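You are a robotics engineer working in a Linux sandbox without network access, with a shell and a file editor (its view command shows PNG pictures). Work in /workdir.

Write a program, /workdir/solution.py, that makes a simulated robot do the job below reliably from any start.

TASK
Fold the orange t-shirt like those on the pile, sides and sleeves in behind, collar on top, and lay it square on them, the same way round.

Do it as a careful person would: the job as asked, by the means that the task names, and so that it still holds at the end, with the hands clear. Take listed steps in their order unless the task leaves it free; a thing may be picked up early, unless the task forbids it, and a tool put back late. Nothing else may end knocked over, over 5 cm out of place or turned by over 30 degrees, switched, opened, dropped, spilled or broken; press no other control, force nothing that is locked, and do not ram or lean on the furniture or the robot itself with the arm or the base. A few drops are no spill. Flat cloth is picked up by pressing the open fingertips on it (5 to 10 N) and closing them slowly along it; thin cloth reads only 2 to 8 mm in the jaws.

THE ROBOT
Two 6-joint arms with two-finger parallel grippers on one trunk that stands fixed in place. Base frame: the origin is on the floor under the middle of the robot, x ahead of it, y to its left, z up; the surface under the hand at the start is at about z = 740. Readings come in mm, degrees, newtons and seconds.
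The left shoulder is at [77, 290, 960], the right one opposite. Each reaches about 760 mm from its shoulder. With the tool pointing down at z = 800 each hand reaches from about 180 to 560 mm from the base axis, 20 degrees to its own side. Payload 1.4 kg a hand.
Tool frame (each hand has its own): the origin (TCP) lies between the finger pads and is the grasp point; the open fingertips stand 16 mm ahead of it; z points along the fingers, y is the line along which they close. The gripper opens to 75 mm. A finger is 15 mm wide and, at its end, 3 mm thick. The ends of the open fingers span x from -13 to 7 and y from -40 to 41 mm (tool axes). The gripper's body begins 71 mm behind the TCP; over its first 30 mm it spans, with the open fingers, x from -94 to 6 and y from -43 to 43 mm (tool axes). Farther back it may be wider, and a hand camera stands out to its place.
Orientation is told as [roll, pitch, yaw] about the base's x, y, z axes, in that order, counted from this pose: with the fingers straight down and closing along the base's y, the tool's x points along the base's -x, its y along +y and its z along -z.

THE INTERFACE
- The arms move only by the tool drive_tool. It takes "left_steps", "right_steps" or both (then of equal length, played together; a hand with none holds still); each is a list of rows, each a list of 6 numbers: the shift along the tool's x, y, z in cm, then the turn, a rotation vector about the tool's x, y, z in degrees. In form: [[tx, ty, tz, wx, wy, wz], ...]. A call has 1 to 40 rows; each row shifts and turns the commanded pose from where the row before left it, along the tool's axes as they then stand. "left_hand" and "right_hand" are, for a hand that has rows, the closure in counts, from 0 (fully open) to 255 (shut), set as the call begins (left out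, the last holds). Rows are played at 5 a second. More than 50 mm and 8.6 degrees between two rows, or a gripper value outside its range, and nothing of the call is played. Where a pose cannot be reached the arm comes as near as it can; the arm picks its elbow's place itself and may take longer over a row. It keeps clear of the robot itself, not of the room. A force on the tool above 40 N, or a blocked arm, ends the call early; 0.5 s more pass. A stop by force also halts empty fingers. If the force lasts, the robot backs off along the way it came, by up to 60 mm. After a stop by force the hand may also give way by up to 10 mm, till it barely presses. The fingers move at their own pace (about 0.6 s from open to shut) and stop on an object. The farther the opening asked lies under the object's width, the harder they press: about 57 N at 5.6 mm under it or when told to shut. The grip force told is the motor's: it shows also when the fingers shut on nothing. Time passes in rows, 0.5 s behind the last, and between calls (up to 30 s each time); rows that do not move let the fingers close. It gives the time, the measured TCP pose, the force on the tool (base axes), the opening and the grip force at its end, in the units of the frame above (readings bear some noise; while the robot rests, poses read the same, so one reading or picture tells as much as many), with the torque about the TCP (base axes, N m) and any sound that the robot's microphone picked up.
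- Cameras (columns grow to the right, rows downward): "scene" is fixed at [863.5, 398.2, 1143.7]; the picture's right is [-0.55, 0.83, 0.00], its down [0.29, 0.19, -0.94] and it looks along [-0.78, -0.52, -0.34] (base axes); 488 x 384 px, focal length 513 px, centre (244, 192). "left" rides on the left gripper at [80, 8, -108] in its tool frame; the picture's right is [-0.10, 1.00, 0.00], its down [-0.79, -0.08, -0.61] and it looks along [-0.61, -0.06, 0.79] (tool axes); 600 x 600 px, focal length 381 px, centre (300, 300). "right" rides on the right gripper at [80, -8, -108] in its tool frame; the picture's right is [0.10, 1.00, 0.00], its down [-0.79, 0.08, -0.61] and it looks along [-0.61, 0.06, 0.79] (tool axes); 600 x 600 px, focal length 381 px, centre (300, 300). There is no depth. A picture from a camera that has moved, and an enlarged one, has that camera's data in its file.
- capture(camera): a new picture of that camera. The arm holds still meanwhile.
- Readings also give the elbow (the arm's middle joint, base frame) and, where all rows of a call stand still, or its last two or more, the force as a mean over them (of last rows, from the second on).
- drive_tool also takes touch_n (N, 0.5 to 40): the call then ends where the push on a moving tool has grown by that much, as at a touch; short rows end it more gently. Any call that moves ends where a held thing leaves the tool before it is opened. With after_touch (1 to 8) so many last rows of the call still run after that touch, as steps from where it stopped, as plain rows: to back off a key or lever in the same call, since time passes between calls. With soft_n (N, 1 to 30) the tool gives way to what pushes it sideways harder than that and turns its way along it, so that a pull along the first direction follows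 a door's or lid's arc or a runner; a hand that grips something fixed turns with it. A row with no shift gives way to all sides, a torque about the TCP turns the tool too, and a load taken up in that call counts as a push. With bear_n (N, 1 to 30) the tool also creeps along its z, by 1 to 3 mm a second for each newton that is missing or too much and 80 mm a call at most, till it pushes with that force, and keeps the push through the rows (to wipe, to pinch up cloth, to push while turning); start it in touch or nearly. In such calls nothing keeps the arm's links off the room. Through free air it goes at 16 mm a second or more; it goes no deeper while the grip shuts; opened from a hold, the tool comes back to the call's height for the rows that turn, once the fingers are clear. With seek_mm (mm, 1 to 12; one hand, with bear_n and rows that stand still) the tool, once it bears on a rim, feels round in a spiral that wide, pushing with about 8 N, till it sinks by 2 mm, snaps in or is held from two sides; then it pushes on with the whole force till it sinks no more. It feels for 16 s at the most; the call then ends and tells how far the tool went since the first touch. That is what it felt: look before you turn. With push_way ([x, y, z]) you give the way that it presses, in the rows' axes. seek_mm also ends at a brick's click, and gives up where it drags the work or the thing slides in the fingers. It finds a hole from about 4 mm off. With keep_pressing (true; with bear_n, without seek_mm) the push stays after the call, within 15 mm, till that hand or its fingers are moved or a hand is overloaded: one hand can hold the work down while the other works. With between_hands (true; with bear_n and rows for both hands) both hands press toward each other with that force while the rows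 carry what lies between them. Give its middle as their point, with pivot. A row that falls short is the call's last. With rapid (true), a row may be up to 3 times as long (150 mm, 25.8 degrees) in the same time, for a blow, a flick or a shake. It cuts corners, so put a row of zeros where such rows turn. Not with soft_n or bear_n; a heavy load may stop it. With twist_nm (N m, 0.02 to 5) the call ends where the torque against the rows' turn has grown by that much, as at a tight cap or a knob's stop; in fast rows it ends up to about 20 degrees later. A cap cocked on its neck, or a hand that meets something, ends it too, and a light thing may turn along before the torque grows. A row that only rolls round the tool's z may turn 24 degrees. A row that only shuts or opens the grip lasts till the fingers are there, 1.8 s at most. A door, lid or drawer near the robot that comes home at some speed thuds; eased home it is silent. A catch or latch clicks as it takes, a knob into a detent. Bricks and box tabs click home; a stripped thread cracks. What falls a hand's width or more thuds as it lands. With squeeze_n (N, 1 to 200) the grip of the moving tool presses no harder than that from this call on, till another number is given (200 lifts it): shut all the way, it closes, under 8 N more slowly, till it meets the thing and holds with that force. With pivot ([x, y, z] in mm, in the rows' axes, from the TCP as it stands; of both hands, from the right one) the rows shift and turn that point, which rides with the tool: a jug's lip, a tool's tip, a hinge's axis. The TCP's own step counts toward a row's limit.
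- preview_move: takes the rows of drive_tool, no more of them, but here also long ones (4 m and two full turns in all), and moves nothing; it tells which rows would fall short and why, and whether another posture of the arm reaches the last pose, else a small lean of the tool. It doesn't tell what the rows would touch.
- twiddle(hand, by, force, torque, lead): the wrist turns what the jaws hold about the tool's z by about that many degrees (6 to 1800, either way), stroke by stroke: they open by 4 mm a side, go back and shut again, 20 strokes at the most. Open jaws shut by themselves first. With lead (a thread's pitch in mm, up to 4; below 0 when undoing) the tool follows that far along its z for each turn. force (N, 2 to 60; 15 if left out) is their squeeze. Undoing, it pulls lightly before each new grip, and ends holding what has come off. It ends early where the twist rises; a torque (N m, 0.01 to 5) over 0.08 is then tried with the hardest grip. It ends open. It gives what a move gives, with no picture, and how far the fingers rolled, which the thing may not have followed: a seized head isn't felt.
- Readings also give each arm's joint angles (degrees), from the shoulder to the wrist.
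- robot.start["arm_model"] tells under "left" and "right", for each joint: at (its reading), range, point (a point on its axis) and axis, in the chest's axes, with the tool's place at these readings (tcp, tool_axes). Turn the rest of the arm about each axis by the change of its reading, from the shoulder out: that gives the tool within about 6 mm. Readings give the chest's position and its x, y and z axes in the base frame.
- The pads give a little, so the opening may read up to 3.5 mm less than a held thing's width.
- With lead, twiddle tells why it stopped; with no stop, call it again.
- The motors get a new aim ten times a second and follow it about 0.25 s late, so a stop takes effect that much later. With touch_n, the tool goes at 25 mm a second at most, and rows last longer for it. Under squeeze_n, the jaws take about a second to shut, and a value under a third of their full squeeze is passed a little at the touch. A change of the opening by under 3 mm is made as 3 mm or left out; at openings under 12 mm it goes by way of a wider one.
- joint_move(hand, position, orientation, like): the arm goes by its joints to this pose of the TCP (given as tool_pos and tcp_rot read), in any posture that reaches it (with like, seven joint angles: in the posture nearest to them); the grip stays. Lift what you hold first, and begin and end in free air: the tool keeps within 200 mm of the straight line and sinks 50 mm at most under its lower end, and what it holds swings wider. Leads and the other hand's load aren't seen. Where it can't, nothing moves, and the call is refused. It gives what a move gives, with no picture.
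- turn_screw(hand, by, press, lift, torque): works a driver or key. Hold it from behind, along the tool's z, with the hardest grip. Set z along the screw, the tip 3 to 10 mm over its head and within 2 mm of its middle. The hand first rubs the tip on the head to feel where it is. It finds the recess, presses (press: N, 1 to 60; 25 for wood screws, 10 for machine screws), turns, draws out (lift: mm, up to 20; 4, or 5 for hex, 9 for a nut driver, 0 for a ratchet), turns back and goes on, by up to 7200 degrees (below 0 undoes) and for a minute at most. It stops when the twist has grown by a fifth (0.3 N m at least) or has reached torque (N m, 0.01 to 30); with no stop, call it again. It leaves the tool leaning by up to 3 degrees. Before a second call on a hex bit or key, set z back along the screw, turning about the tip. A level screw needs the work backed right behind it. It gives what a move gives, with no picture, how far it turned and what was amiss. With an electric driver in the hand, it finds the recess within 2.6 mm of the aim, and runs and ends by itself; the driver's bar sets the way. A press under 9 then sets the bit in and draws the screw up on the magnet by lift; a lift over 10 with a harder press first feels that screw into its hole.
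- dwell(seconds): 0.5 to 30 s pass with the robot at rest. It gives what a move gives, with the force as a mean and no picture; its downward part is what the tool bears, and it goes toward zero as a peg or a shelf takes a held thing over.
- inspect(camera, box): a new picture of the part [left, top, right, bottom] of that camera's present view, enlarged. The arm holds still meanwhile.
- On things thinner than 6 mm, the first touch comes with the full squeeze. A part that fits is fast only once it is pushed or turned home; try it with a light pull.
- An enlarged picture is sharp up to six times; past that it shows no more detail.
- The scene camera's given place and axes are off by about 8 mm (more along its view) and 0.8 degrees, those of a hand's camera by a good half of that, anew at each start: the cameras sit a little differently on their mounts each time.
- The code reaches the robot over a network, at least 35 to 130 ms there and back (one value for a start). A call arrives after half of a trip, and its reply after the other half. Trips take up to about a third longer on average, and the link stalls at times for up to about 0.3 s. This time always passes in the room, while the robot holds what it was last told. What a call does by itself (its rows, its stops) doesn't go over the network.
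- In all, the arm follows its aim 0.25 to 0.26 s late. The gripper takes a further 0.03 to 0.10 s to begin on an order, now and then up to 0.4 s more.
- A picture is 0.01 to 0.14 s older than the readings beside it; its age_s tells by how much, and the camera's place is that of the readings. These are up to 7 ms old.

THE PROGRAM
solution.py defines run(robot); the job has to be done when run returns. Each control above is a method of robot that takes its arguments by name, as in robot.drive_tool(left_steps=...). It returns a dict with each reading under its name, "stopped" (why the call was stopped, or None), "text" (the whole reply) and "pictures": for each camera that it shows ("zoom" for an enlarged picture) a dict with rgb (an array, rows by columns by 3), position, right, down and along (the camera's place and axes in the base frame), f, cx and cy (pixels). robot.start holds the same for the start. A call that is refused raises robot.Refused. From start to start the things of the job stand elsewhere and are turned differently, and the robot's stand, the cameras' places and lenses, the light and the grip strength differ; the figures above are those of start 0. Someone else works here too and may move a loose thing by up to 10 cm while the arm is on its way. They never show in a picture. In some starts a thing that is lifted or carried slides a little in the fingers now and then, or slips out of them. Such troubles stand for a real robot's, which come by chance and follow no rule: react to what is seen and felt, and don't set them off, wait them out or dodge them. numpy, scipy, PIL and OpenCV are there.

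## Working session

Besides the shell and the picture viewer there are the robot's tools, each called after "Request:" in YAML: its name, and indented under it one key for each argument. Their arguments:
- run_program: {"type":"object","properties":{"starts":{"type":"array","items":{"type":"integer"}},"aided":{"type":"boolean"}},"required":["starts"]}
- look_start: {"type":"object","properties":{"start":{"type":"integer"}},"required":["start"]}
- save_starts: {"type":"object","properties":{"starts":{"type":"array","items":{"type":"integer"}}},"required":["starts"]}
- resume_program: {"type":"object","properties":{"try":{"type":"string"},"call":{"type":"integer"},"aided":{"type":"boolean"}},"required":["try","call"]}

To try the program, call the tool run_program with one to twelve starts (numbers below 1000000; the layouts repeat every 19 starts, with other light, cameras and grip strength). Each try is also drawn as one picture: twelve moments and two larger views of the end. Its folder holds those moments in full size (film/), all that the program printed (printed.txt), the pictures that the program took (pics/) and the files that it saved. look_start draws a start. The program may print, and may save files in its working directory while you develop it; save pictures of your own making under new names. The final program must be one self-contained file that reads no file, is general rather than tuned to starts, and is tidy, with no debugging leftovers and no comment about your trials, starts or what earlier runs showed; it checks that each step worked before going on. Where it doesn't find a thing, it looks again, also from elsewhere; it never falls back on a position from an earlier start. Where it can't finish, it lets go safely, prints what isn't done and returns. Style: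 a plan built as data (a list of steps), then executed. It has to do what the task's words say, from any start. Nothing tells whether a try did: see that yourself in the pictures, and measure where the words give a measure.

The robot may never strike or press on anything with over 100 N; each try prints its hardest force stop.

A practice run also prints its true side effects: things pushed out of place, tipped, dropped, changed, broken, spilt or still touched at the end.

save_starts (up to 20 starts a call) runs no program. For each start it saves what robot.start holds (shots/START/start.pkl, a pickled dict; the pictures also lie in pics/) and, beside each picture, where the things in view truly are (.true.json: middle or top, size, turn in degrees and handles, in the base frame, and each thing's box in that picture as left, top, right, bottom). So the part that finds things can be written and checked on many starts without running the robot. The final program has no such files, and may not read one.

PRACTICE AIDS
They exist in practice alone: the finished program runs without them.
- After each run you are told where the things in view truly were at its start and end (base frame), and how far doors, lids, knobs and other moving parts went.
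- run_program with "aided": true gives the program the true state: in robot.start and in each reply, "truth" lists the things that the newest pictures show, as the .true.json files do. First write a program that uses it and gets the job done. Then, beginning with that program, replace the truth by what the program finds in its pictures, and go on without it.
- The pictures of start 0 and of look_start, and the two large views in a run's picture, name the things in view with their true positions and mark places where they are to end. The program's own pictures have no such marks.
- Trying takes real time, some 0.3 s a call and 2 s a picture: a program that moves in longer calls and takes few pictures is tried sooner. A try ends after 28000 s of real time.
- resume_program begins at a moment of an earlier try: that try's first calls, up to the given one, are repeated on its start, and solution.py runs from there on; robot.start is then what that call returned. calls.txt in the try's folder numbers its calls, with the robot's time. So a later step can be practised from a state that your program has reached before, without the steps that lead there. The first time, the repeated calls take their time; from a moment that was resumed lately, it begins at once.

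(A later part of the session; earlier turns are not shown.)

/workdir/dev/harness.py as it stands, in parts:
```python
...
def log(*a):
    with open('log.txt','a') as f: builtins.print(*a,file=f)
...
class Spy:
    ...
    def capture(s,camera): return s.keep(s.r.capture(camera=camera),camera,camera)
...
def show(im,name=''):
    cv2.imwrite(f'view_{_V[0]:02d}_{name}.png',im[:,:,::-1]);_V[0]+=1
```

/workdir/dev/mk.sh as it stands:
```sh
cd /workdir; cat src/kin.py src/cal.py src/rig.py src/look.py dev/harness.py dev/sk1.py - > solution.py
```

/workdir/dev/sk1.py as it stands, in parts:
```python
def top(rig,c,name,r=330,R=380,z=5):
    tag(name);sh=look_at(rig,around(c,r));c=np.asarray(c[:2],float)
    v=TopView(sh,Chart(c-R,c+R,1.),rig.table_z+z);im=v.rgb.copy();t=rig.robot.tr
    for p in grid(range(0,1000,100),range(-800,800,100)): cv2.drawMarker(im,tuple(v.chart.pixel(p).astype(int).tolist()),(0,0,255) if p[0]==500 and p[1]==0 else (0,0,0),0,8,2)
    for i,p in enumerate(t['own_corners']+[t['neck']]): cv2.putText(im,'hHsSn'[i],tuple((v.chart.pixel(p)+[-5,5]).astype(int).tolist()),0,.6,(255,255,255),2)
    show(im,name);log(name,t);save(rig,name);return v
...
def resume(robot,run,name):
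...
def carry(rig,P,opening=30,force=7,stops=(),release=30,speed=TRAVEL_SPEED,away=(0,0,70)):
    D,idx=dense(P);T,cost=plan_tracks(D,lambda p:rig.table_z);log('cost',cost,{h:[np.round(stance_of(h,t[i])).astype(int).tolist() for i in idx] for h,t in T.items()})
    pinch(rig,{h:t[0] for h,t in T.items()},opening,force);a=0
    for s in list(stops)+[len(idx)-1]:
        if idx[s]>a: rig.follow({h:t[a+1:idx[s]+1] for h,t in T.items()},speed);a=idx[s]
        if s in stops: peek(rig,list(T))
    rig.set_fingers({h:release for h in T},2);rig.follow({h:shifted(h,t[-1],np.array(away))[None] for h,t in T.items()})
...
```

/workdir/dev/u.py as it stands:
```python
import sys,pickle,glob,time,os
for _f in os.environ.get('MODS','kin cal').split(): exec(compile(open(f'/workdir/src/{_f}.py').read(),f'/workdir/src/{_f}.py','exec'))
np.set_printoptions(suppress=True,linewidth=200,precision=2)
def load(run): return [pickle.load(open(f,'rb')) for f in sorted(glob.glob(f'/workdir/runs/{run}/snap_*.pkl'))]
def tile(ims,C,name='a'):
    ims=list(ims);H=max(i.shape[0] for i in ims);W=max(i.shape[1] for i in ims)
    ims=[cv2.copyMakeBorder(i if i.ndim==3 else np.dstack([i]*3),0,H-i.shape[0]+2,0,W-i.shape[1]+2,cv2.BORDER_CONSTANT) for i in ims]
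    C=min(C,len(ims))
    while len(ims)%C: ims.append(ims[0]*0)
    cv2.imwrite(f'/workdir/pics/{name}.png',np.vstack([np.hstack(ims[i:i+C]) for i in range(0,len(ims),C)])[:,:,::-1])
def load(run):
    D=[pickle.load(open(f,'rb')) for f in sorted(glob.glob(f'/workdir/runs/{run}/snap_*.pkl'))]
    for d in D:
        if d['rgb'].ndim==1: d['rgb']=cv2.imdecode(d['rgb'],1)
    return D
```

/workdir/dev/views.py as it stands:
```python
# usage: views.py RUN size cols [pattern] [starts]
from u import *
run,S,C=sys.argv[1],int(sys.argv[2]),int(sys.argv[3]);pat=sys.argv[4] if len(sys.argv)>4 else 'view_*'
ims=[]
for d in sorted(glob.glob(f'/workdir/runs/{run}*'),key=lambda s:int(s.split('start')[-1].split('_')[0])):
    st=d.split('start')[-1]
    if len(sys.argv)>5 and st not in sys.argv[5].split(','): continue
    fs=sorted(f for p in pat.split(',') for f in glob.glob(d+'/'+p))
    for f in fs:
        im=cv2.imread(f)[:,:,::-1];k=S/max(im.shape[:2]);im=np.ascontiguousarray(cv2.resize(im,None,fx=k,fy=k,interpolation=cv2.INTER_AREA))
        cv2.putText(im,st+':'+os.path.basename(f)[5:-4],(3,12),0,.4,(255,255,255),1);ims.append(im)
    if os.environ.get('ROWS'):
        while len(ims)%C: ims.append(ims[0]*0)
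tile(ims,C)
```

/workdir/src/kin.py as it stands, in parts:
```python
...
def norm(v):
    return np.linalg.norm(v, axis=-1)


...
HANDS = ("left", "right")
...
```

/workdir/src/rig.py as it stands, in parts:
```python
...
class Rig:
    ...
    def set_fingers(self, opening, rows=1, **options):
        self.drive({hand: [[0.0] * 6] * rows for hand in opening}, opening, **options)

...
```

```bash
cd /workdir/dev && cat > last.sh <<'E'
# usage: last.sh size cols
cd /workdir/dev; d=$(ls -d ../runs/* | tail -1); cut -c1-${W:-230} $d/log.txt; python3 views.py $(basename $d) ${1:-400} ${2:-4} "${3:-view_*}"
E
sh last.sh
```

```text
33 joint_move 67.7 [368.0, 222.5, 1106.1] {'hand': 'left', 'position': [368.1, 222.9, 1106.6], 'orientation': [-16.900000000000006, 40.400000000000006, 88.2]}
34 joint_move 68.4 [389.8, -107.0, 1187.9] {'hand': 'right', 'position': [390.0, -107.6, 1188.1], 'orientation': [17.000000000000018, 44.900000000000006, -81.69999999999999]}
cost 11.013995304776394 {'left': [[662, 297, 740, 0, 38], [650, 290, 900, 0, 38], [560, 255, 1225, 0, 80], [660, 255, 1235, 0, 80], [648, 255, 1174, 0, 67], [493, 255, 1017, 0, 31], [327, 255, 897, 0, 8], [183, 255, 812, 0, -30], 
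35 real 214 sim 73.1  | l19 [660 299 812   0  38] off [-3  2  5] F [-3.5  0.3 -0.1] w 30.3 | r19 [355 216 811  45  31] off [0 0 4] F [0.5 1.5 0. ] w 30.0
36 real 218 sim 74.6  | l4 [663 299 739   0  38] off [23  2 38] F [-4.8 -0.1  7.6] w 30.3 | r4 [357 220 746  45  32] off [14 22 40] F [ 0.2 -0.8  8.8] w 30.0
37 real 249 sim 80.7  | l4 [666 299 740   0  39] off [26  2 38] F [-2.2  0.2  6.3] w 1.8 | r4 [359 221 746  45  32] off [15 23 40] F [-0.8 -1.2  7.2] w 3.3
38 real 256 sim 81.7  | l2 [661 298 745   0  37] off [ -2   2 -16] F [-0.6 -0.8 -0.8] w 1.8 | r2 [355 216 753  45  31] off [ 0 -1 -8] F [-0.5  0.  -1.1] w 3.0
39 real 273 sim 85.7  | l17 [ 660  250 1229   -1   79] off [-2 -5 -2] F [-3.1 -1.6 -3. ] w 1.8 | r17 [ 654  -62 1137   31   80] off [-7  8 10] F [-0.1  0.8  1.5] w 3.0
43 real 296 sim 90.1  | l18 [192 247 807   1 -28] off [13 -7 -4] F [ 0.6 -1.7  0.3] w 1.8 | r18 [276 -60 768  30   1] off [ 4  9 -3] F [ 0.3  3.5 -0.3] w 3.3
47 real 313 sim 92.9  | l10 [433 249 762   0   7] off [-8 -8  2] F [-1.5 -0.7 -0.4] w 1.8 | r10 [341 -62 752  30   1] off [-1  8  1] F [-1.5 -0.7  1.9] w 3.0
48 real 320 sim 94.0  | l2 [436 251 762   0   8] off [-5 -6  2] F [-0.5 -0.1  0.4] w 29.7 | r2 [343 -65 752  30   1] off [1 6 1] F [-0.8 -0.1  0.4] w 30.0
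49 real 324 sim 95.0  | l2 [438 253 828   0   8] off [-4 -4 -8] F [ 2.3 -0.3 -1.2] w 29.7 | r2 [338 -71 821  30   0] off [-4  0 -7] F [-0.9  1.4 -0.4] w 30.0
## fold1
50 real 330 sim 99.0  | l17 [ 290  161 1123  100  -34] off [6 2 1] F [ 0.2 -0.7  1.3] w 75.0 | r17 [ 339  -80 1188  -91  -46] off [ 4  1 -8] F [-0.8  0.1 -0.5] w 75.0
fold1 {'name': 'orange t-shirt', 'centre': [407.0, 114.0, 749.0], 'corners': [[494.0, -105.0, 742.0], [606.0, 173.0, 746.0], [315.0, 300.0, 747.0], [280.0, -86.0, 745.0]], 'top_z': 783.0, 'own_corners': [[483.0, -102.0, 742.0], [3
SAVED fold1 call 52
```

View /workdir/pics/a.png

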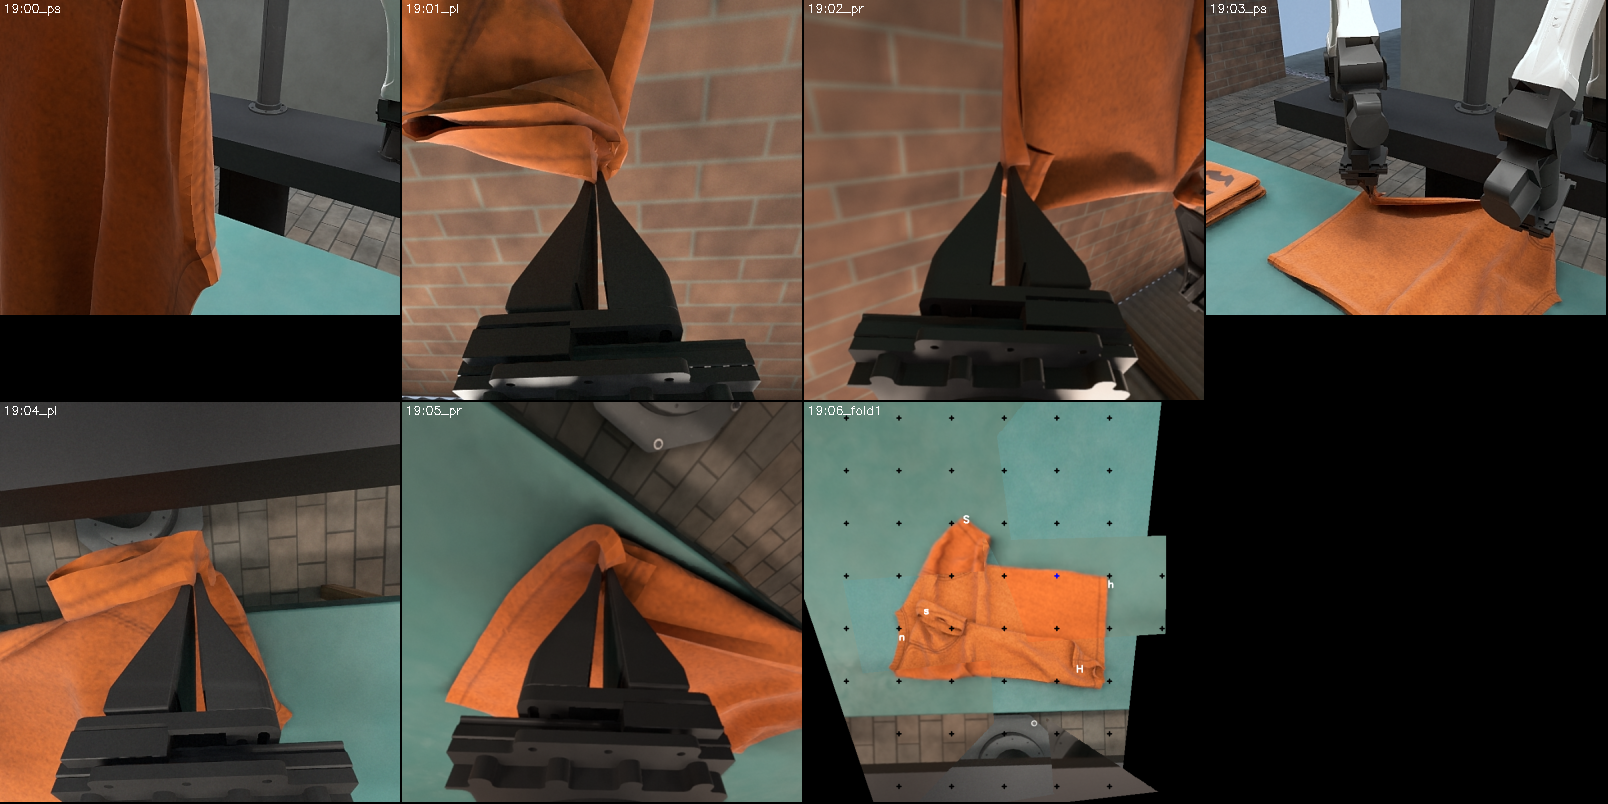

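View /workdir/runs/009_start19/view_06_fold1.png

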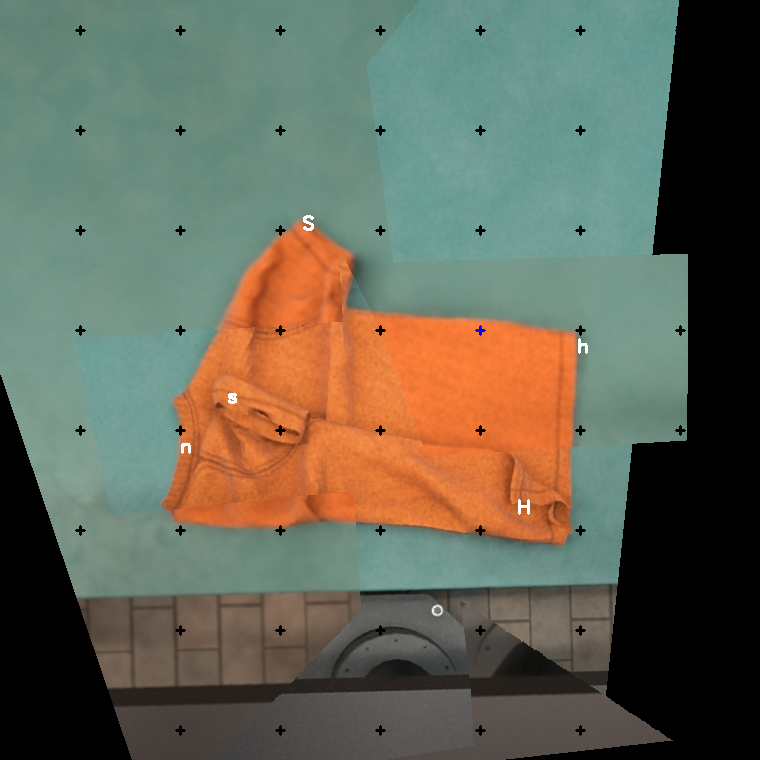

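```bash
cd /workdir && cat >> dev/sk1.py <<'E'
def arc(a,b,yaw,w,yaw2=None,hk=.8,z0=740,z1=752,n=6):
    a,b=np.array(a,float),np.array(b,float);t=np.linspace(0,1,n+1);k=(1-np.cos(t*np.pi))/2;yaw2=yaw if yaw2 is None else yaw2
    return np.c_[a+(b-a)*k[:,None],z0+(z1-z0)*k+np.sin(t*np.pi)*norm(b-a)/2*hk,yaw+(yaw2-yaw)*t,w*np.abs(2*t-1)**3]
E
sh dev/mk.sh <<'E'
def run(robot):
    robot,rig=resume(robot,'009_start19','fold1')
    carry(rig,{'left':arc((583,158),(372,180),60,1,110,z1=760),'right':arc((488,-83),(414,-76),-85,3)},stops=[3],opening=26,release=20)
    top(rig,[400,100],'fold2',250,260)
    carry(rig,{'left':arc((385,291),(352,-118),-5,3,z1=758)},stops=[3],opening=26,release=20)
    top(rig,[380,-20],'half',170,260)
E
```

```text
(no output)
```

Request:
resume_program:
  try: "009_start19"
  call: 52
  aided: true

```text
start 19: the program ran to its end; ended at 135 s after 29 calls; force stops 0; side effects: none; picture: runs/010_start19/film.png
truly, at the start (base frame, mm): orange t-shirt middle [498.0, 46.0, 766.0], its own corners (two of the hem, then the upper outer ends) [[516.0, 40.0, 741.0], [480.0, 96.0, 741.0], [457.0, 132.0, 745.0], [565.0, -26.0, 741.0]], the middle of its top edge [494.0, 161.0, 741.0], 24% lying open; folded orange t-shirt middle [463.0, -353.0, 771.0], turned -89.0 degrees; folded orange t-shirt middle [461.0, -350.0, 750.0], turned -91.0 degrees
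truly, at the end (base frame, mm): orange t-shirt middle [376.0, 4.0, 759.0], its own corners (two of the hem, then the upper outer ends) [[452.0, -102.0, 751.0], [328.0, -46.0, 755.0], [421.0, 34.0, 749.0], [403.0, 63.0, 749.0]], the middle of its top edge [348.0, -101.0, 757.0], 27% lying open; folded orange t-shirt middle [463.0, -353.0, 771.0], turned -89.0 degrees; folded orange t-shirt middle [461.0, -350.0, 750.0], turned -91.0 degrees
```

```bash
cd /workdir/dev && sh last.sh
```

```text
cost 2.3710743276296156 {'left': [[583, 158, 740, 45, 38], [569, 159, 784, 38, 31], [530, 164, 818, 47, 31], [478, 169, 835, 55, 24], [425, 174, 828, 63, 16], [386, 179, 801, 87, 8], [372, 180, 760, 95, 8]], 'right': [[488, -83, 7
54 real 127 sim 103.8  | l12 [583 157 809  45  37] off [-1  0  1] F [-2.7  1.9 -0.6] w 25.8 | r12 [490 -82 815 -85 -15] off [2 1 9] F [0.3 0.2 0.8] w 26.1
55 real 131 sim 105.1  | l4 [584 159 741  45  38] off [18 -3 31] F [-0.3 -0.2  5.1] w 25.8 | r4 [487 -83 742 -85 -15] off [14  6 26] F [-1.3 -2.4  7.2] w 26.1
56 real 142 sim 107.1  | l4 [584 161 741  45  39] off [18 -1 31] F [-1.9  0.7  6.2] w 1.8 | r4 [486 -82 742 -85 -16] off [13  7 26] F [-2.5 -1.6  7.8] w 2.1
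57 real 147 sim 108.0  | l2 [582 163 748  45  39] off [ -2   6 -13] F [ 0.4  0.1 -0.5] w 1.8 | r2 [484 -81 748 -85 -16] off [ -3   0 -11] F [ 1.8 -0.3 -0.7] w 2.1
58 real 155 sim 109.6  | l5 [477 169 833  55  24] off [ 1  0 -4] F [ 2.6 -1.  -1.3] w 1.8 | r5 [450 -79 772 -85 -16] off [-1 -1 -6] F [ 2.   0.6 -1.2] w 2.1
62 real 168 sim 111.8  | l7 [374 181 761  94   8] off [5 0 6] F [-0.1 -0.5  0.4] w 1.8 | r7 [417 -74 758 -85 -16] off [4 1 7] F [ 1.8 -0.1  0.3] w 2.1
63 real 175 sim 113.2  | l2 [372 181 760  95   8] off [3 1 4] F [-0.3  0.1  0.4] w 19.8 | r2 [416 -75 756 -85 -16] off [3 1 6] F [ 0.6 -0.1  0.3] w 20.1
64 real 180 sim 114.2  | l2 [372 180 831  95   8] off [-2  1 -4] F [ 1.6 -0.7 -0.1] w 19.8 | r2 [414 -76 820 -85 -15] off [-2 -1 -7] F [ 0.3  0.2 -0.4] w 20.1
## fold2
65 real 184 sim 116.7  | l9 [ 404  104 1136   94  -32] off [ 7 -4 -7] F [-0.2  0.7 -0.9] w 75.0 | r9 [ 355 -104 1175  -97  -42] off [ 1  2 -5] F [ 0.5 -0.6 -0.5] w 75.0
fold2 {'name': 'orange t-shirt', 'centre': [388.0, 113.0, 752.0], 'corners': [[434.0, -97.0, 742.0], [439.0, 299.0, 742.0], [315.0, 300.0, 747.0], [285.0, -92.0, 745.0]], 'top_z': 792.0, 'own_corners': [[412.0, -90.0, 756.0], [328
SAVED fold2 call 67
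cost 1.1013701570174668 {'left': [[385, 291, 740, -5, 0], [383, 264, 823, -5, 0], [377, 189, 887, -5, 0], [368, 87, 913, -5, 8], [360, -16, 896, -5, 16], [354, -91, 839, -5, 16], [352, -118, 758, -5, 16]]}
68 real 189 sim 120.8  | l14 [386 290 811  -5   0] off [ 3 -4  6] F [ 0.4 -0.1  1.1] w 25.8 | r14 [ 337 -348 1143 -147  -41] off [ 1 -2  1] F [0.6 0.5 1.8] w 75.0
69 real 192 sim 122.2  | l4 [385 290 738  -5   0] off [10 -4 10] F [ 0.  -0.5  7.9] w 25.8
70 real 201 sim 124.2  | l4 [385 289 739  -5   0] off [ 9 -5 11] F [-0.7 -0.8  6.2] w 2.1
71 real 207 sim 125.1  | l2 [381 289 750  -5  -1] off [-5 -4 -8] F [-0.5 -0.1 -0.7] w 2.1
72 real 216 sim 127.1  | l7 [366  84 911  -5   7] off [-4 -1 -6] F [ 2.4 -1.  -0.6] w 2.1
76 real 230 sim 129.3  | l7 [ 354 -115  758   -5   16] off [2 5 3] F [-1.3  4.   0.4] w 2.1
77 real 235 sim 130.5  | l2 [ 356 -117  758   -5   16] off [4 3 3] F [-0.3  0.7  0. ] w 20.1
78 real 238 sim 131.4  | l2 [ 353 -116  821   -5   16] off [  1   4 -14] F [-1.6 -0.1 -0.9] w 20.1
## half
79 real 240 sim 134.9  | l14 [ 322  139 1132   94  -30] off [ 3 -1 -3] F [ 0.8 -0.5  0.4] w 75.0 | r14 [ 371 -198 1107  -95  -26] off [-1  1  0] F [-1.1 -0.6 -0.9] w 75.0
half {'name': 'orange t-shirt', 'centre': [376.0, 4.0, 759.0], 'corners': [[461.0, -111.0, 746.0], [479.0, 73.0, 757.0], [301.0, 89.0, 747.0], [285.0, -92.0, 742.0]], 'top_z': 804.0, 'own_corners': [[452.0, -102.0, 751.0], [328.0,
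SAVED half call 81
```

View /workdir/pics/a.png

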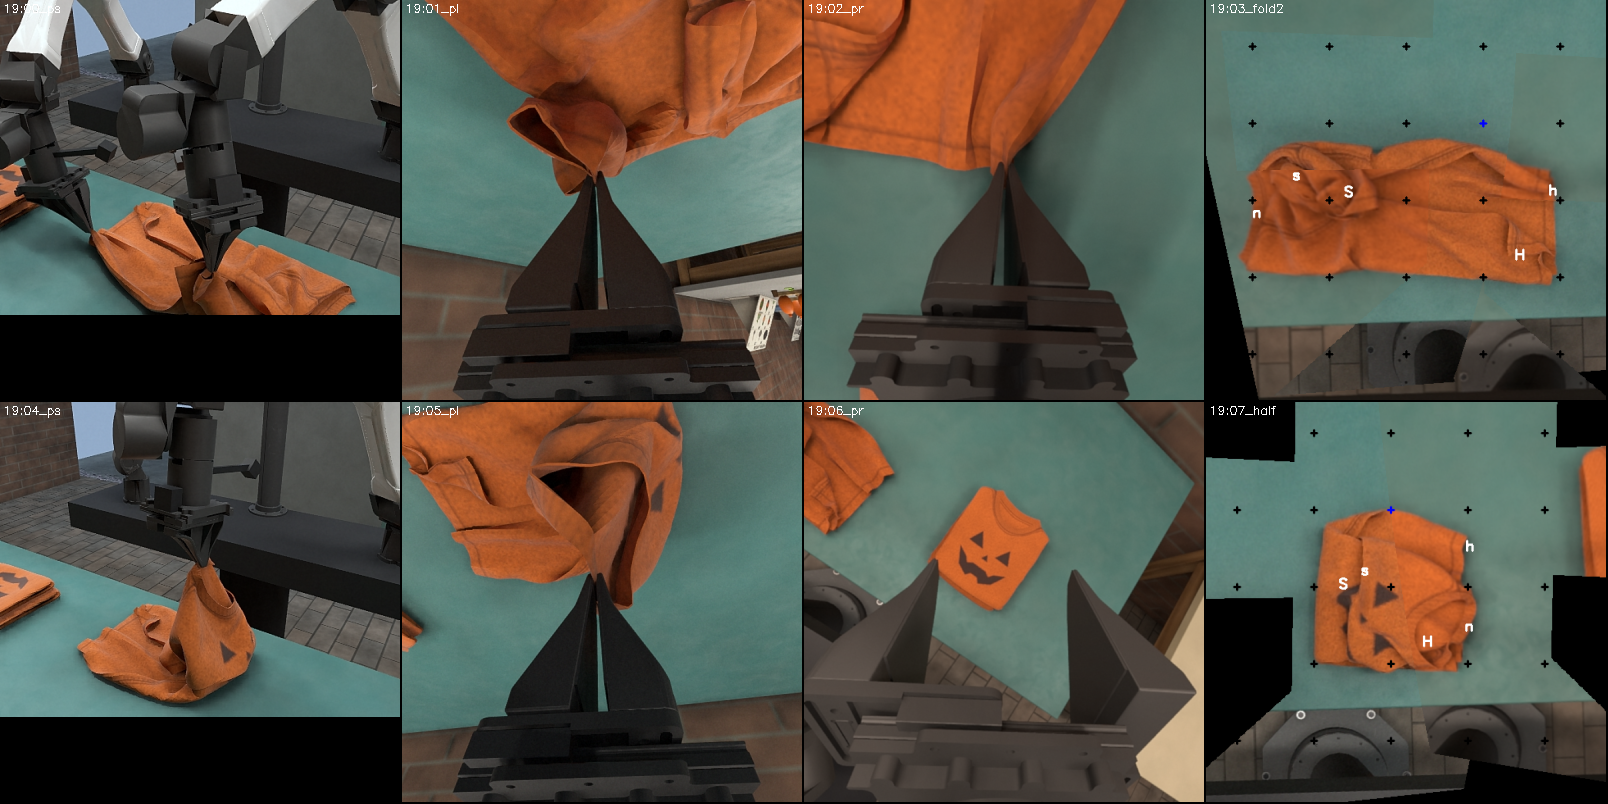

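```bash
cd /workdir/dev && python3 - <<'E'
from u import *
d='/workdir/runs/010_start19/'
a=[cv2.resize(cv2.imread(d+f)[:,:,::-1],None,fx=1.4,fy=1.4) for f in('view_03_fold2.png','view_07_half.png')]
tile([a[0][200:600],a[1][150:550,130:560]],2)
E
ls ../runs/010_start19/film; python3 -c "
import cv2;print(cv2.imread('/workdir/runs/010_start19/film.png').shape)"
```

```text
00_64s.png
01_73s.png
02_81s.png
03_86s.png
04_93s.png
05_99s.png
06_110s.png
07_117s.png
08_124s.png
09_127s.png
10_135s.png
11_135s.png
(1000, 1280, 3)
```

View /workdir/runs/010_start19/film.png

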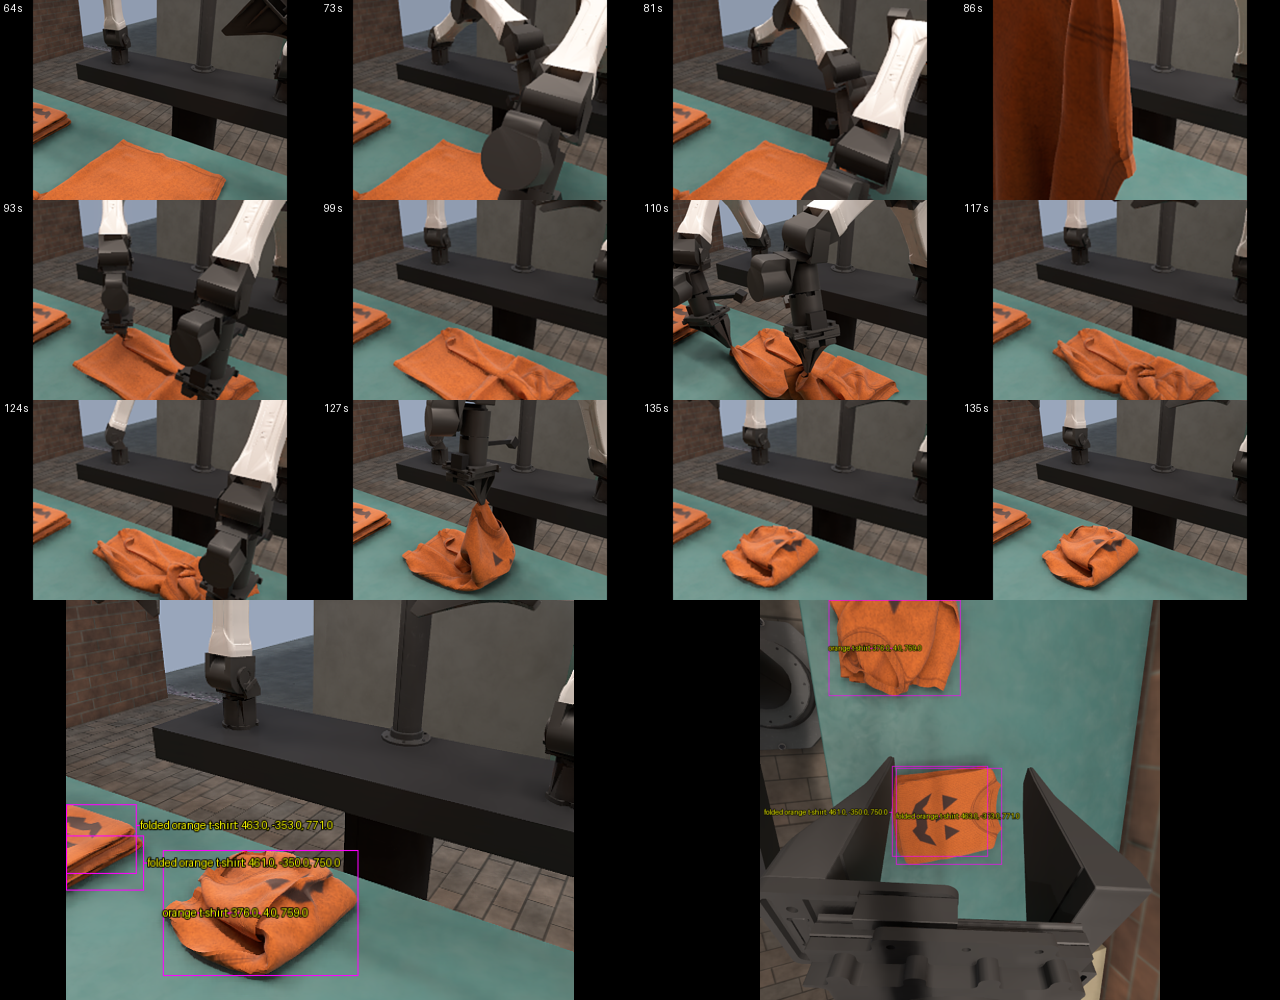

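```bash
cd /workdir && sh dev/mk.sh <<'E'
def run(robot):
    robot,rig=resume(robot,'007_start19',31)
    P={'left':[[668,303,740,0,0],[650,290,900,0,0]],'right':[[345,228,740,0,0],[400,130,880,0,0]]}
    for x,z,e in[(400,1100,90),(250,1110,90),(250,1050,95),(350,900,120),(470,810,140),(585,755,160),(595,748,175)]:
        for h,y,d in(('left',265,135),('right',-75,35)):
            P[h].append([x-d*math.cos(math.radians(e)),y,z+d*math.sin(math.radians(e)),0,0])
    carry(rig,P)
    top(rig,[480,100],'flat')
E
```

```text
(no output)
```

Request:
resume_program:
  try: "007_start19"
  call: 31
  aided: true

```text
start 19: the program ran to its end; ended at 97 s after 11 calls; force stops 0; side effects: none; picture: runs/011_start19/film.png
truly, at the start (base frame, mm): orange t-shirt middle [498.0, 46.0, 766.0], its own corners (two of the hem, then the upper outer ends) [[516.0, 40.0, 741.0], [480.0, 96.0, 741.0], [457.0, 132.0, 745.0], [565.0, -26.0, 741.0]], the middle of its top edge [494.0, 161.0, 741.0], 24% lying open; folded orange t-shirt middle [463.0, -353.0, 771.0], turned -89.0 degrees; folded orange t-shirt middle [461.0, -350.0, 750.0], turned -91.0 degrees
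truly, at the end (base frame, mm): orange t-shirt middle [517.0, 148.0, 744.0], its own corners (two of the hem, then the upper outer ends) [[339.0, -42.0, 750.0], [628.0, -85.0, 746.0], [724.0, 246.0, 762.0], [295.0, 267.0, 741.0]], the middle of its top edge [546.0, 340.0, 742.0], 93% lying open
```

```bash
cd /workdir/dev && W=400 sh last.sh 760 | tail -2
```

```text
flat {'name': 'orange t-shirt', 'centre': [517.0, 148.0, 744.0], 'corners': [[631.0, -96.0, 742.0], [738.0, 252.0, 758.0], [301.0, 278.0, 750.0], [333.0, -43.0, 742.0]], 'top_z': 773.0, 'own_corners': [[339.0, -42.0, 750.0], [628.0, -85.0, 746.0], [724.0, 246.0, 762.0], [295.0, 267.0, 741.0]], 'lies_open': 0.93, 'neck': [546.0, 340.0, 742.0]}
SAVED flat call 42
```

View /workdir/pics/a.png

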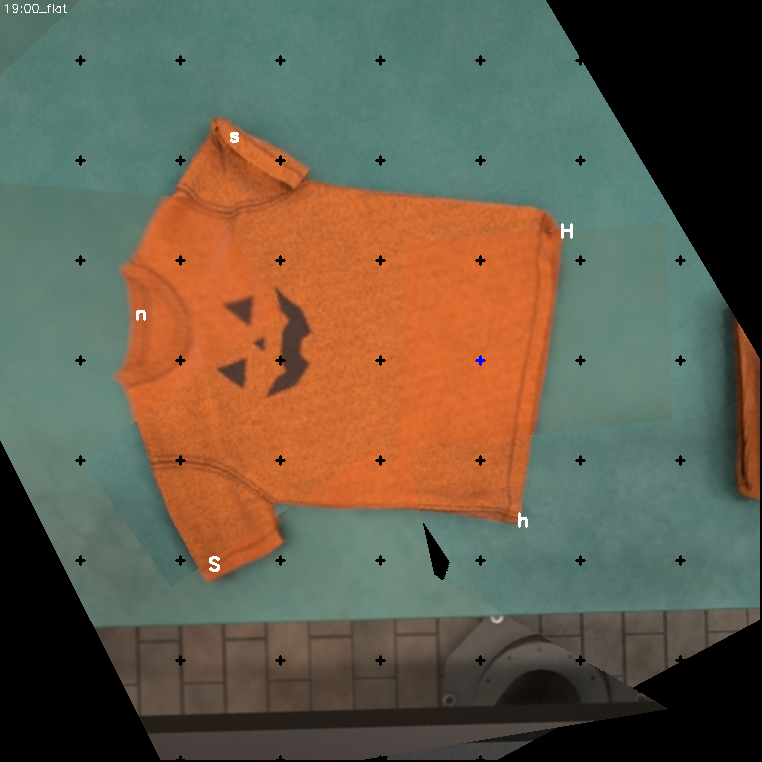

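```bash
cd /workdir && sh dev/mk.sh <<'E'
def run(robot):
    robot,rig=resume(robot,'011_start19','flat')
    def both(pts,w):
        return {'left':[[x,334,z,90,w*k] for x,z,k in pts],'right':[[x,-42,z,-90,w*k] for x,z,k in pts]}
    P=both([(450,840,.2),(500,940,.1),(480,905,.1),(390,820,.3),(305,750,1)],3)
    P['left'].insert(0,[441,331,740,84,3]);P['right'].insert(0,[403,-39,740,-96,3])
    carry(rig,P,opening=36,stops=[2],release=20)
    top(rig,[450,140],'x1',280,300)
    P=both([(489,740,1),(440,850,.3),(335,935,.1),(345,910,.1),(415,830,.3),(492,755,1)],3)
    P['left'][0][1]-=4;P['right'][0][1]+=4
    carry(rig,P,opening=36,stops=[2],release=20)
    top(rig,[400,140],'x2',250,300)
E
```

```text
(no output)
```

Request:
resume_program:
  try: "011_start19"
  call: 42
  aided: true

```text
start 19: the program ran to its end; ended at 137 s after 29 calls; force stops 0; side effects: none; picture: runs/012_start19/film.png
truly, at the start (base frame, mm): orange t-shirt middle [498.0, 46.0, 766.0], its own corners (two of the hem, then the upper outer ends) [[516.0, 40.0, 741.0], [480.0, 96.0, 741.0], [457.0, 132.0, 745.0], [565.0, -26.0, 741.0]], the middle of its top edge [494.0, 161.0, 741.0], 24% lying open; folded orange t-shirt middle [463.0, -353.0, 771.0], turned -89.0 degrees; folded orange t-shirt middle [461.0, -350.0, 750.0], turned -91.0 degrees
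truly, at the end (base frame, mm): orange t-shirt middle [403.0, 233.0, 752.0], its own corners (two of the hem, then the upper outer ends) [[390.0, 10.0, 742.0], [537.0, 178.0, 744.0], [438.0, 346.0, 749.0], [436.0, 259.0, 741.0]], the middle of its top edge [429.0, 378.0, 745.0], 47% lying open
```

```bash
cd /workdir/dev && sh last.sh
```

```text
cost 5.420516081762887 {'left': [[441, 331, 740, 84, -15], [450, 334, 840, 90, -15], [500, 334, 940, 105, -15], [480, 334, 905, 105, -15], [390, 334, 820, 90, -15], [305, 334, 750, 90, -15]], 'right': [[403, -39, 740, -81, -15], [
44 real 104 sim 101.3  | l10 [439 327 812  84 -16] off [-3 -4  4] F [ 1.3  0.3 -1.1] w 36.0 | r10 [397 -36 817 -81 -16] off [-4  4 13] F [0.7 0.6 0.5] w 36.0
45 real 107 sim 102.7  | l4 [437 326 740  84 -16] off [ 8 -4 16] F [-0.9  1.   7. ] w 36.0 | r4 [393 -39 743 -81 -15] off [ 3  9 23] F [ 0.1 -2.4  5.8] w 36.0
46 real 119 sim 104.9  | l4 [440 325 740  84 -16] off [10 -5 17] F [-0.1  0.2  5.6] w 3.0 | r4 [396 -37 743 -81 -16] off [ 6 10 22] F [-0.3 -1.   5.3] w 1.5
47 real 123 sim 105.8  | l2 [437 323 749  84 -17] off [ -4  -6 -10] F [ 0.  -0.2 -1. ] w 3.0 | r2 [391 -39 753 -81 -15] off [-12  -1  -5] F [ 0.   0.2 -1.3] w 1.5
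48 real 132 sim 107.6  | l6 [500 331 933 105 -16] off [ -1   0 -14] F [ 0.8  0.8 -2. ] w 3.0 | r6 [492 -37 937 -90 -30] off [-9  5 -1] F [-2.9  0.7 -0.3] w 1.5
52 real 149 sim 110.2  | l9 [303 328 751  90 -16] off [-1 -7  1] F [ 1.3  0.  -0.4] w 3.0 | r9 [297 -39 757 -75 -16] off [-8  3  5] F [ 1.2 -0.5 -0.2] w 1.5
53 real 154 sim 111.3  | l2 [302 327 751  90 -16] off [-2 -8  1] F [ 0.9  0.1 -0.2] w 20.1 | r2 [295 -39 757 -75 -16] off [-10   2   5] F [ 1.3  0.2 -0.6] w 20.4
54 real 157 sim 112.3  | l2 [303 331 822  91 -16] off [-3 -6 -2] F [ 0.5 -0.1  0.1] w 20.1 | r2 [297 -39 826 -75 -16] off [-9  2  2] F [-0.6  0.5 -0.9] w 20.4
## x1
55 real 159 sim 115.2  | l10 [ 297  200 1144  107  -36] off [ 3  4 -3] F [-1.2  0.3 -2.4] w 75.0 | r10 [ 407  -28 1171  -89  -47] off [ 1  2 -4] F [-0.1  0.5 -1.5] w 75.0
x1 {'name': 'orange t-shirt', 'centre': [432.0, 172.0, 748.0], 'corners': [[557.0, -41.0, 750.0], [601.0, 308.0, 757.0], [335.0, 368.0, 745.0], [280.0, -49.0, 745.0]], 'top_z': 777.0, 'own_corners': [[327.0, -51.0, 742.0], [547.0,
SAVED x1 call 57
cost 3.1681628491438416 {'left': [[489, 330, 740, 90, 0], [440, 334, 850, 90, 0], [335, 334, 935, 90, 0], [345, 334, 910, 90, 0], [415, 334, 830, 90, 0], [492, 334, 755, 90, 0]], 'right': [[489, -38, 740, -90, -15], [440, -42, 850
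58 real 164 sim 118.7  | l11 [484 327 812  90  -1] off [-7 -5  5] F [-1.6 -0.4  0.2] w 36.0 | r11 [481 -35 816 -90 -16] off [-5  3 12] F [-1.8 -0.4  0.9] w 36.0
59 real 167 sim 120.0  | l4 [484 328 738  90  -1] off [ 8 -4 17] F [-1.6 -0.4  4.1] w 36.0 | r4 [478 -37 741 -90 -15] off [ 4  9 27] F [ 0.4 -2.5  8.8] w 35.7
60 real 178 sim 122.2  | l4 [484 327 737  90  -1] off [ 9 -5 17] F [-0.9 -0.1  5. ] w 3.0 | r4 [483 -36 740 -91 -15] off [ 9 10 26] F [-0.1 -1.7  7.1] w 0.0
61 real 184 sim 123.1  | l2 [482 326 746  90  -1] off [ -8  -6 -13] F [-0.2  0.2 -1.6] w 3.0 | r2 [477 -36 750 -91 -15] off [-13   1  -9] F [ 0.9 -0.4 -0.9] w 0.0
62 real 194 sim 125.2  | l7 [335 335 937  90  -1] off [3 1 1] F [2.  0.8 0.5] w 3.0 | r7 [328 -41 941 -75 -16] off [-4  1  4] F [ 1.5 -0.4  0.1] w 0.0
66 real 209 sim 127.4  | l7 [492 332 754  90  -1] off [-2 -1  2] F [-3.  -0.1  0.4] w 3.0 | r7 [479 -40 758 -90 -16] off [-14   3   6] F [-3.  -1.3  1.4] w 0.0
67 real 215 sim 128.6  | l2 [493 332 754  91  -1] off [-1 -1  2] F [-1.5 -0.5  0.2] w 20.1 | r2 [481 -39 758 -90 -16] off [-12   4   6] F [-1.  -0.4  0.5] w 20.1
68 real 218 sim 129.5  | l2 [489 333 822  91  -1] off [-5  0 -8] F [ 1.1  0.4 -1.1] w 20.1 | r2 [485 -38 828 -90 -16] off [-9  4 -3] F [-0.7 -0.3 -1.3] w 20.1
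## x2
69 real 224 sim 136.8  | l33 [ 307  124 1107 -151  -28] off [ 3 -2  5] F [ 0.3 -1.1  1.4] w 75.0 | r33 [ 386 -108 1156  -94  -40] off [ 0  1 -4] F [ 0.1  0.3 -1.4] w 75.0
x2 {'name': 'orange t-shirt', 'centre': [403.0, 233.0, 752.0], 'corners': [[370.0, -9.0, 745.0], [519.0, 354.0, 747.0], [332.0, 373.0, 748.0], [352.0, -17.0, 747.0]], 'top_z': 792.0, 'own_corners': [[390.0, 10.0, 742.0], [537.0, 1
SAVED x2 call 71
```

View /workdir/pics/a.png

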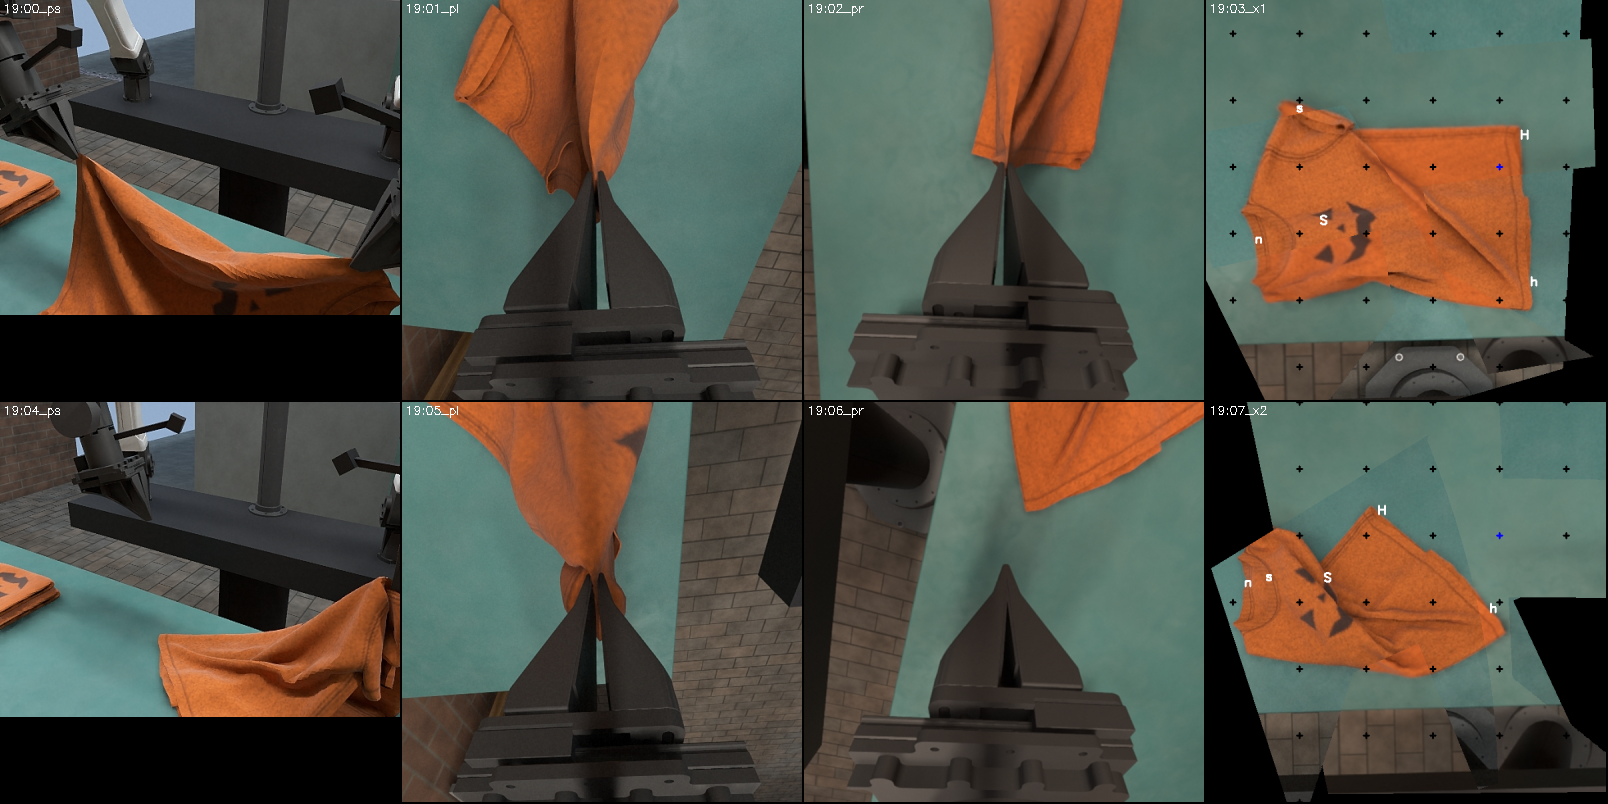

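```bash
cd /workdir && sh dev/mk.sh <<'E'
def run(robot):
    robot,rig=resume(robot,'011_start19','flat')
    pts=[(450,840,.2,0),(500,940,.1,5),(500,940,.1,12),(500,940,.1,19),(500,940,.1,26),(480,905,.1,26),(390,820,.3,26),(305,750,1,26)]
    P={'left':[[443,328,740,84,3]]+[[x,328+s,z,90,3*k] for x,z,k,s in pts],'right':[[410,-30,740,-96,3]]+[[x,-30-s,z,-90,3*k] for x,z,k,s in pts]}
    global peek
    peek=lambda rig,h:(rig.set_fingers({h:0 for h in HANDS},3),show(rig.robot.capture(camera='scene')['pictures']['scene']['rgb'],'p'))
    carry(rig,P,opening=44,stops=[2,3,4,5,7,8],release=20)
    top(rig,[450,140],'x1',280,300)
E
```

```text
(no output)
```

Request:
resume_program:
  try: "011_start19"
  call: 42
  aided: true

```text
start 19: the program ran to its end; ended at 127 s after 30 calls; force stops 0; side effects: none; picture: runs/013_start19/film.png
truly, at the start (base frame, mm): orange t-shirt middle [498.0, 46.0, 766.0], its own corners (two of the hem, then the upper outer ends) [[516.0, 40.0, 741.0], [480.0, 96.0, 741.0], [457.0, 132.0, 745.0], [565.0, -26.0, 741.0]], the middle of its top edge [494.0, 161.0, 741.0], 24% lying open; folded orange t-shirt middle [463.0, -353.0, 771.0], turned -89.0 degrees; folded orange t-shirt middle [461.0, -350.0, 750.0], turned -91.0 degrees
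truly, at the end (base frame, mm): orange t-shirt middle [402.0, 166.0, 746.0], its own corners (two of the hem, then the upper outer ends) [[319.0, -53.0, 742.0], [505.0, -56.0, 746.0], [575.0, 277.0, 761.0], [403.0, 259.0, 741.0]], the middle of its top edge [385.0, 362.0, 742.0], 72% lying open
```

```bash
cd /workdir/dev && sh last.sh
```

```text
cost 5.939840613275438 {'left': [[443, 328, 740, 84, -15], [450, 328, 840, 90, -15], [500, 333, 940, 105, -15], [500, 340, 940, 105, -15], [500, 347, 940, 105, -15], [500, 354, 940, 105, -15], [480, 354, 905, 105, -15], [390, 354,
44 real 4 sim 101.1  | l10 [440 324 811  85 -16] off [-4 -4  4] F [-1.9 -1.6 -0.4] w 44.1 | r10 [404 -27 817 -81 -16] off [-4  3 13] F [1.4 0.8 1.2] w 44.1
45 real 8 sim 102.5  | l4 [439 324 740  85 -16] off [ 8 -3 17] F [-1.6  1.2  5.1] w 44.1 | r4 [400 -29 743 -81 -16] off [ 3  9 24] F [-1.3 -1.7  6.2] w 43.8
46 real 23 sim 104.8  | l4 [441 322 740  84 -16] off [ 9 -5 17] F [-0.3  0.3  5.6] w 3.3 | r4 [404 -27 743 -81 -16] off [ 7 12 23] F [ 0.7 -0.7  4.8] w 3.0
47 real 28 sim 105.8  | l2 [439 321 750  84 -17] off [-4 -5 -9] F [-0.1 -0.3 -1.1] w 3.3 | r2 [398 -30 753 -81 -16] off [-11  -1  -6] F [ 1.4  0.4 -1.2] w 3.0
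48 real 37 sim 107.8  | l7 [500 330 934 105 -16] off [ -1  -1 -12] F [-1.6 -1.  -0.9] w 3.3 | r7 [490 -33 933 -90 -30] off [-11   3 -10] F [-2.6 -0.2 -2. ] w 3.0
49 real 45 sim 108.9  | l3 [501 330 935 105 -16] off [  0  -1 -11] F [-0.4 -0.1 -0.8] w 3.3 | r3 [489 -33 935 -90 -30] off [-11   3  -9] F [-0.9  0.5 -1. ] w 3.0
51 real 51 sim 109.8  | l1 [501 335 940 105 -16] off [ 0 -4 -3] F [-1.2 -1.3 -0.5] w 3.3 | r1 [491 -39 936 -90 -30] off [-8  4 -8] F [3.  1.7 0.8] w 3.0
52 real 58 sim 110.9  | l3 [501 335 940 105 -16] off [ 0 -4 -2] F [-1.1 -0.6 -0.8] w 3.3 | r3 [491 -39 936 -90 -30] off [-8  4 -8] F [ 1.7  1.1 -0.2] w 3.0
54 real 63 sim 111.8  | l1 [500 343 942 105 -16] off [-1 -4  2] F [ 0.6 -0.9 -0.2] w 3.3 | r1 [493 -44 939 -90 -30] off [-6  6 -6] F [2.2 0.4 0. ] w 3.0
55 real 67 sim 112.9  | l3 [499 343 942 105 -16] off [-1 -4  2] F [-1.3 -1.  -0.7] w 3.3 | r3 [493 -44 939 -90 -30] off [-6  5 -6] F [1.9 1.4 0.3] w 3.0
57 real 71 sim 113.8  | l1 [497 346 940 104 -17] off [-3 -8  2] F [-2.1 -2.3 -0.7] w 3.3 | r1 [491 -48 939 -89 -31] off [-7  9 -4] F [-0.1  2.2 -0.5] w 3.0
58 real 74 sim 114.9  | l3 [497 346 940 104 -17] off [-3 -8  2] F [-2.1 -2.3 -0.9] w 3.3 | r3 [491 -48 940 -89 -31] off [-7  9 -4] F [ 1.7  2.2 -0.1] w 3.0
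60 real 82 sim 116.7  | l6 [388 344 820  90 -17] off [ -1 -11  -2] F [-0.5 -1.4 -0.1] w 3.3 | r6 [386 -46 829 -75 -17] off [-2  9 10] F [1.3 1.9 1.1] w 3.0
61 real 87 sim 117.9  | l3 [388 344 821  91 -17] off [ -1 -11  -1] F [ 1.3 -0.8 -0.5] w 3.3 | r3 [386 -47 829 -75 -17] off [-2  8 10] F [0.7 1.4 0.3] w 3.0
63 real 95 sim 119.2  | l3 [302 344 752  90 -18] off [ -2 -10   1] F [ 0.6  0.4 -0.4] w 3.3 | r3 [299 -44 759 -75 -17] off [-5 11  6] F [ 1.7  1.6 -1.2] w 3.0
64 real 101 sim 120.3  | l3 [302 345 752  91 -18] off [ -2 -10   1] F [ 0.7 -1.2 -0.3] w 3.3 | r3 [299 -44 758 -75 -17] off [-6 11  6] F [ 1.3  1.4 -0.6] w 3.0
66 real 108 sim 121.5  | l3 [302 345 752  91 -18] off [ -2 -10   1] F [ 0.7 -1.  -0.2] w 3.3 | r3 [299 -44 758 -75 -17] off [-6 11  6] F [ 1.2  1.3 -0.6] w 3.0
68 real 115 sim 123.0  | l2 [300 347 750  90 -17] off [-3 -8  0] F [ 0.4 -0.2 -0.3] w 20.1 | r2 [297 -46 757 -75 -17] off [-8  9  5] F [ 1.1  0.4 -0.6] w 19.8
69 real 119 sim 123.9  | l2 [304 350 818  91 -16] off [-3 -6 -5] F [-0.3 -0.2 -0.8] w 20.1 | r2 [295 -51 824 -76 -16] off [-11   4   0] F [-2.3 -0.2  0.2] w 19.8
## x1
70 real 122 sim 126.8  | l10 [ 304  210 1156  111  -36] off [ 0  3 -1] F [-0.8  0.8 -1.2] w 75.0 | r10 [ 313  -79 1213  -83  -47] off [-3  1 -2] F [ 0.3 -0.4  0.5] w 75.0
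x1 {'name': 'orange t-shirt', 'centre': [402.0, 166.0, 746.0], 'corners': [[508.0, -66.0, 742.0], [589.0, 282.0, 756.0], [299.0, 361.0, 754.0], [273.0, -51.0, 742.0]], 'top_z': 772.0, 'own_corners': [[319.0, -53.0, 742.0], [505.0,
SAVED x1 call 72
```

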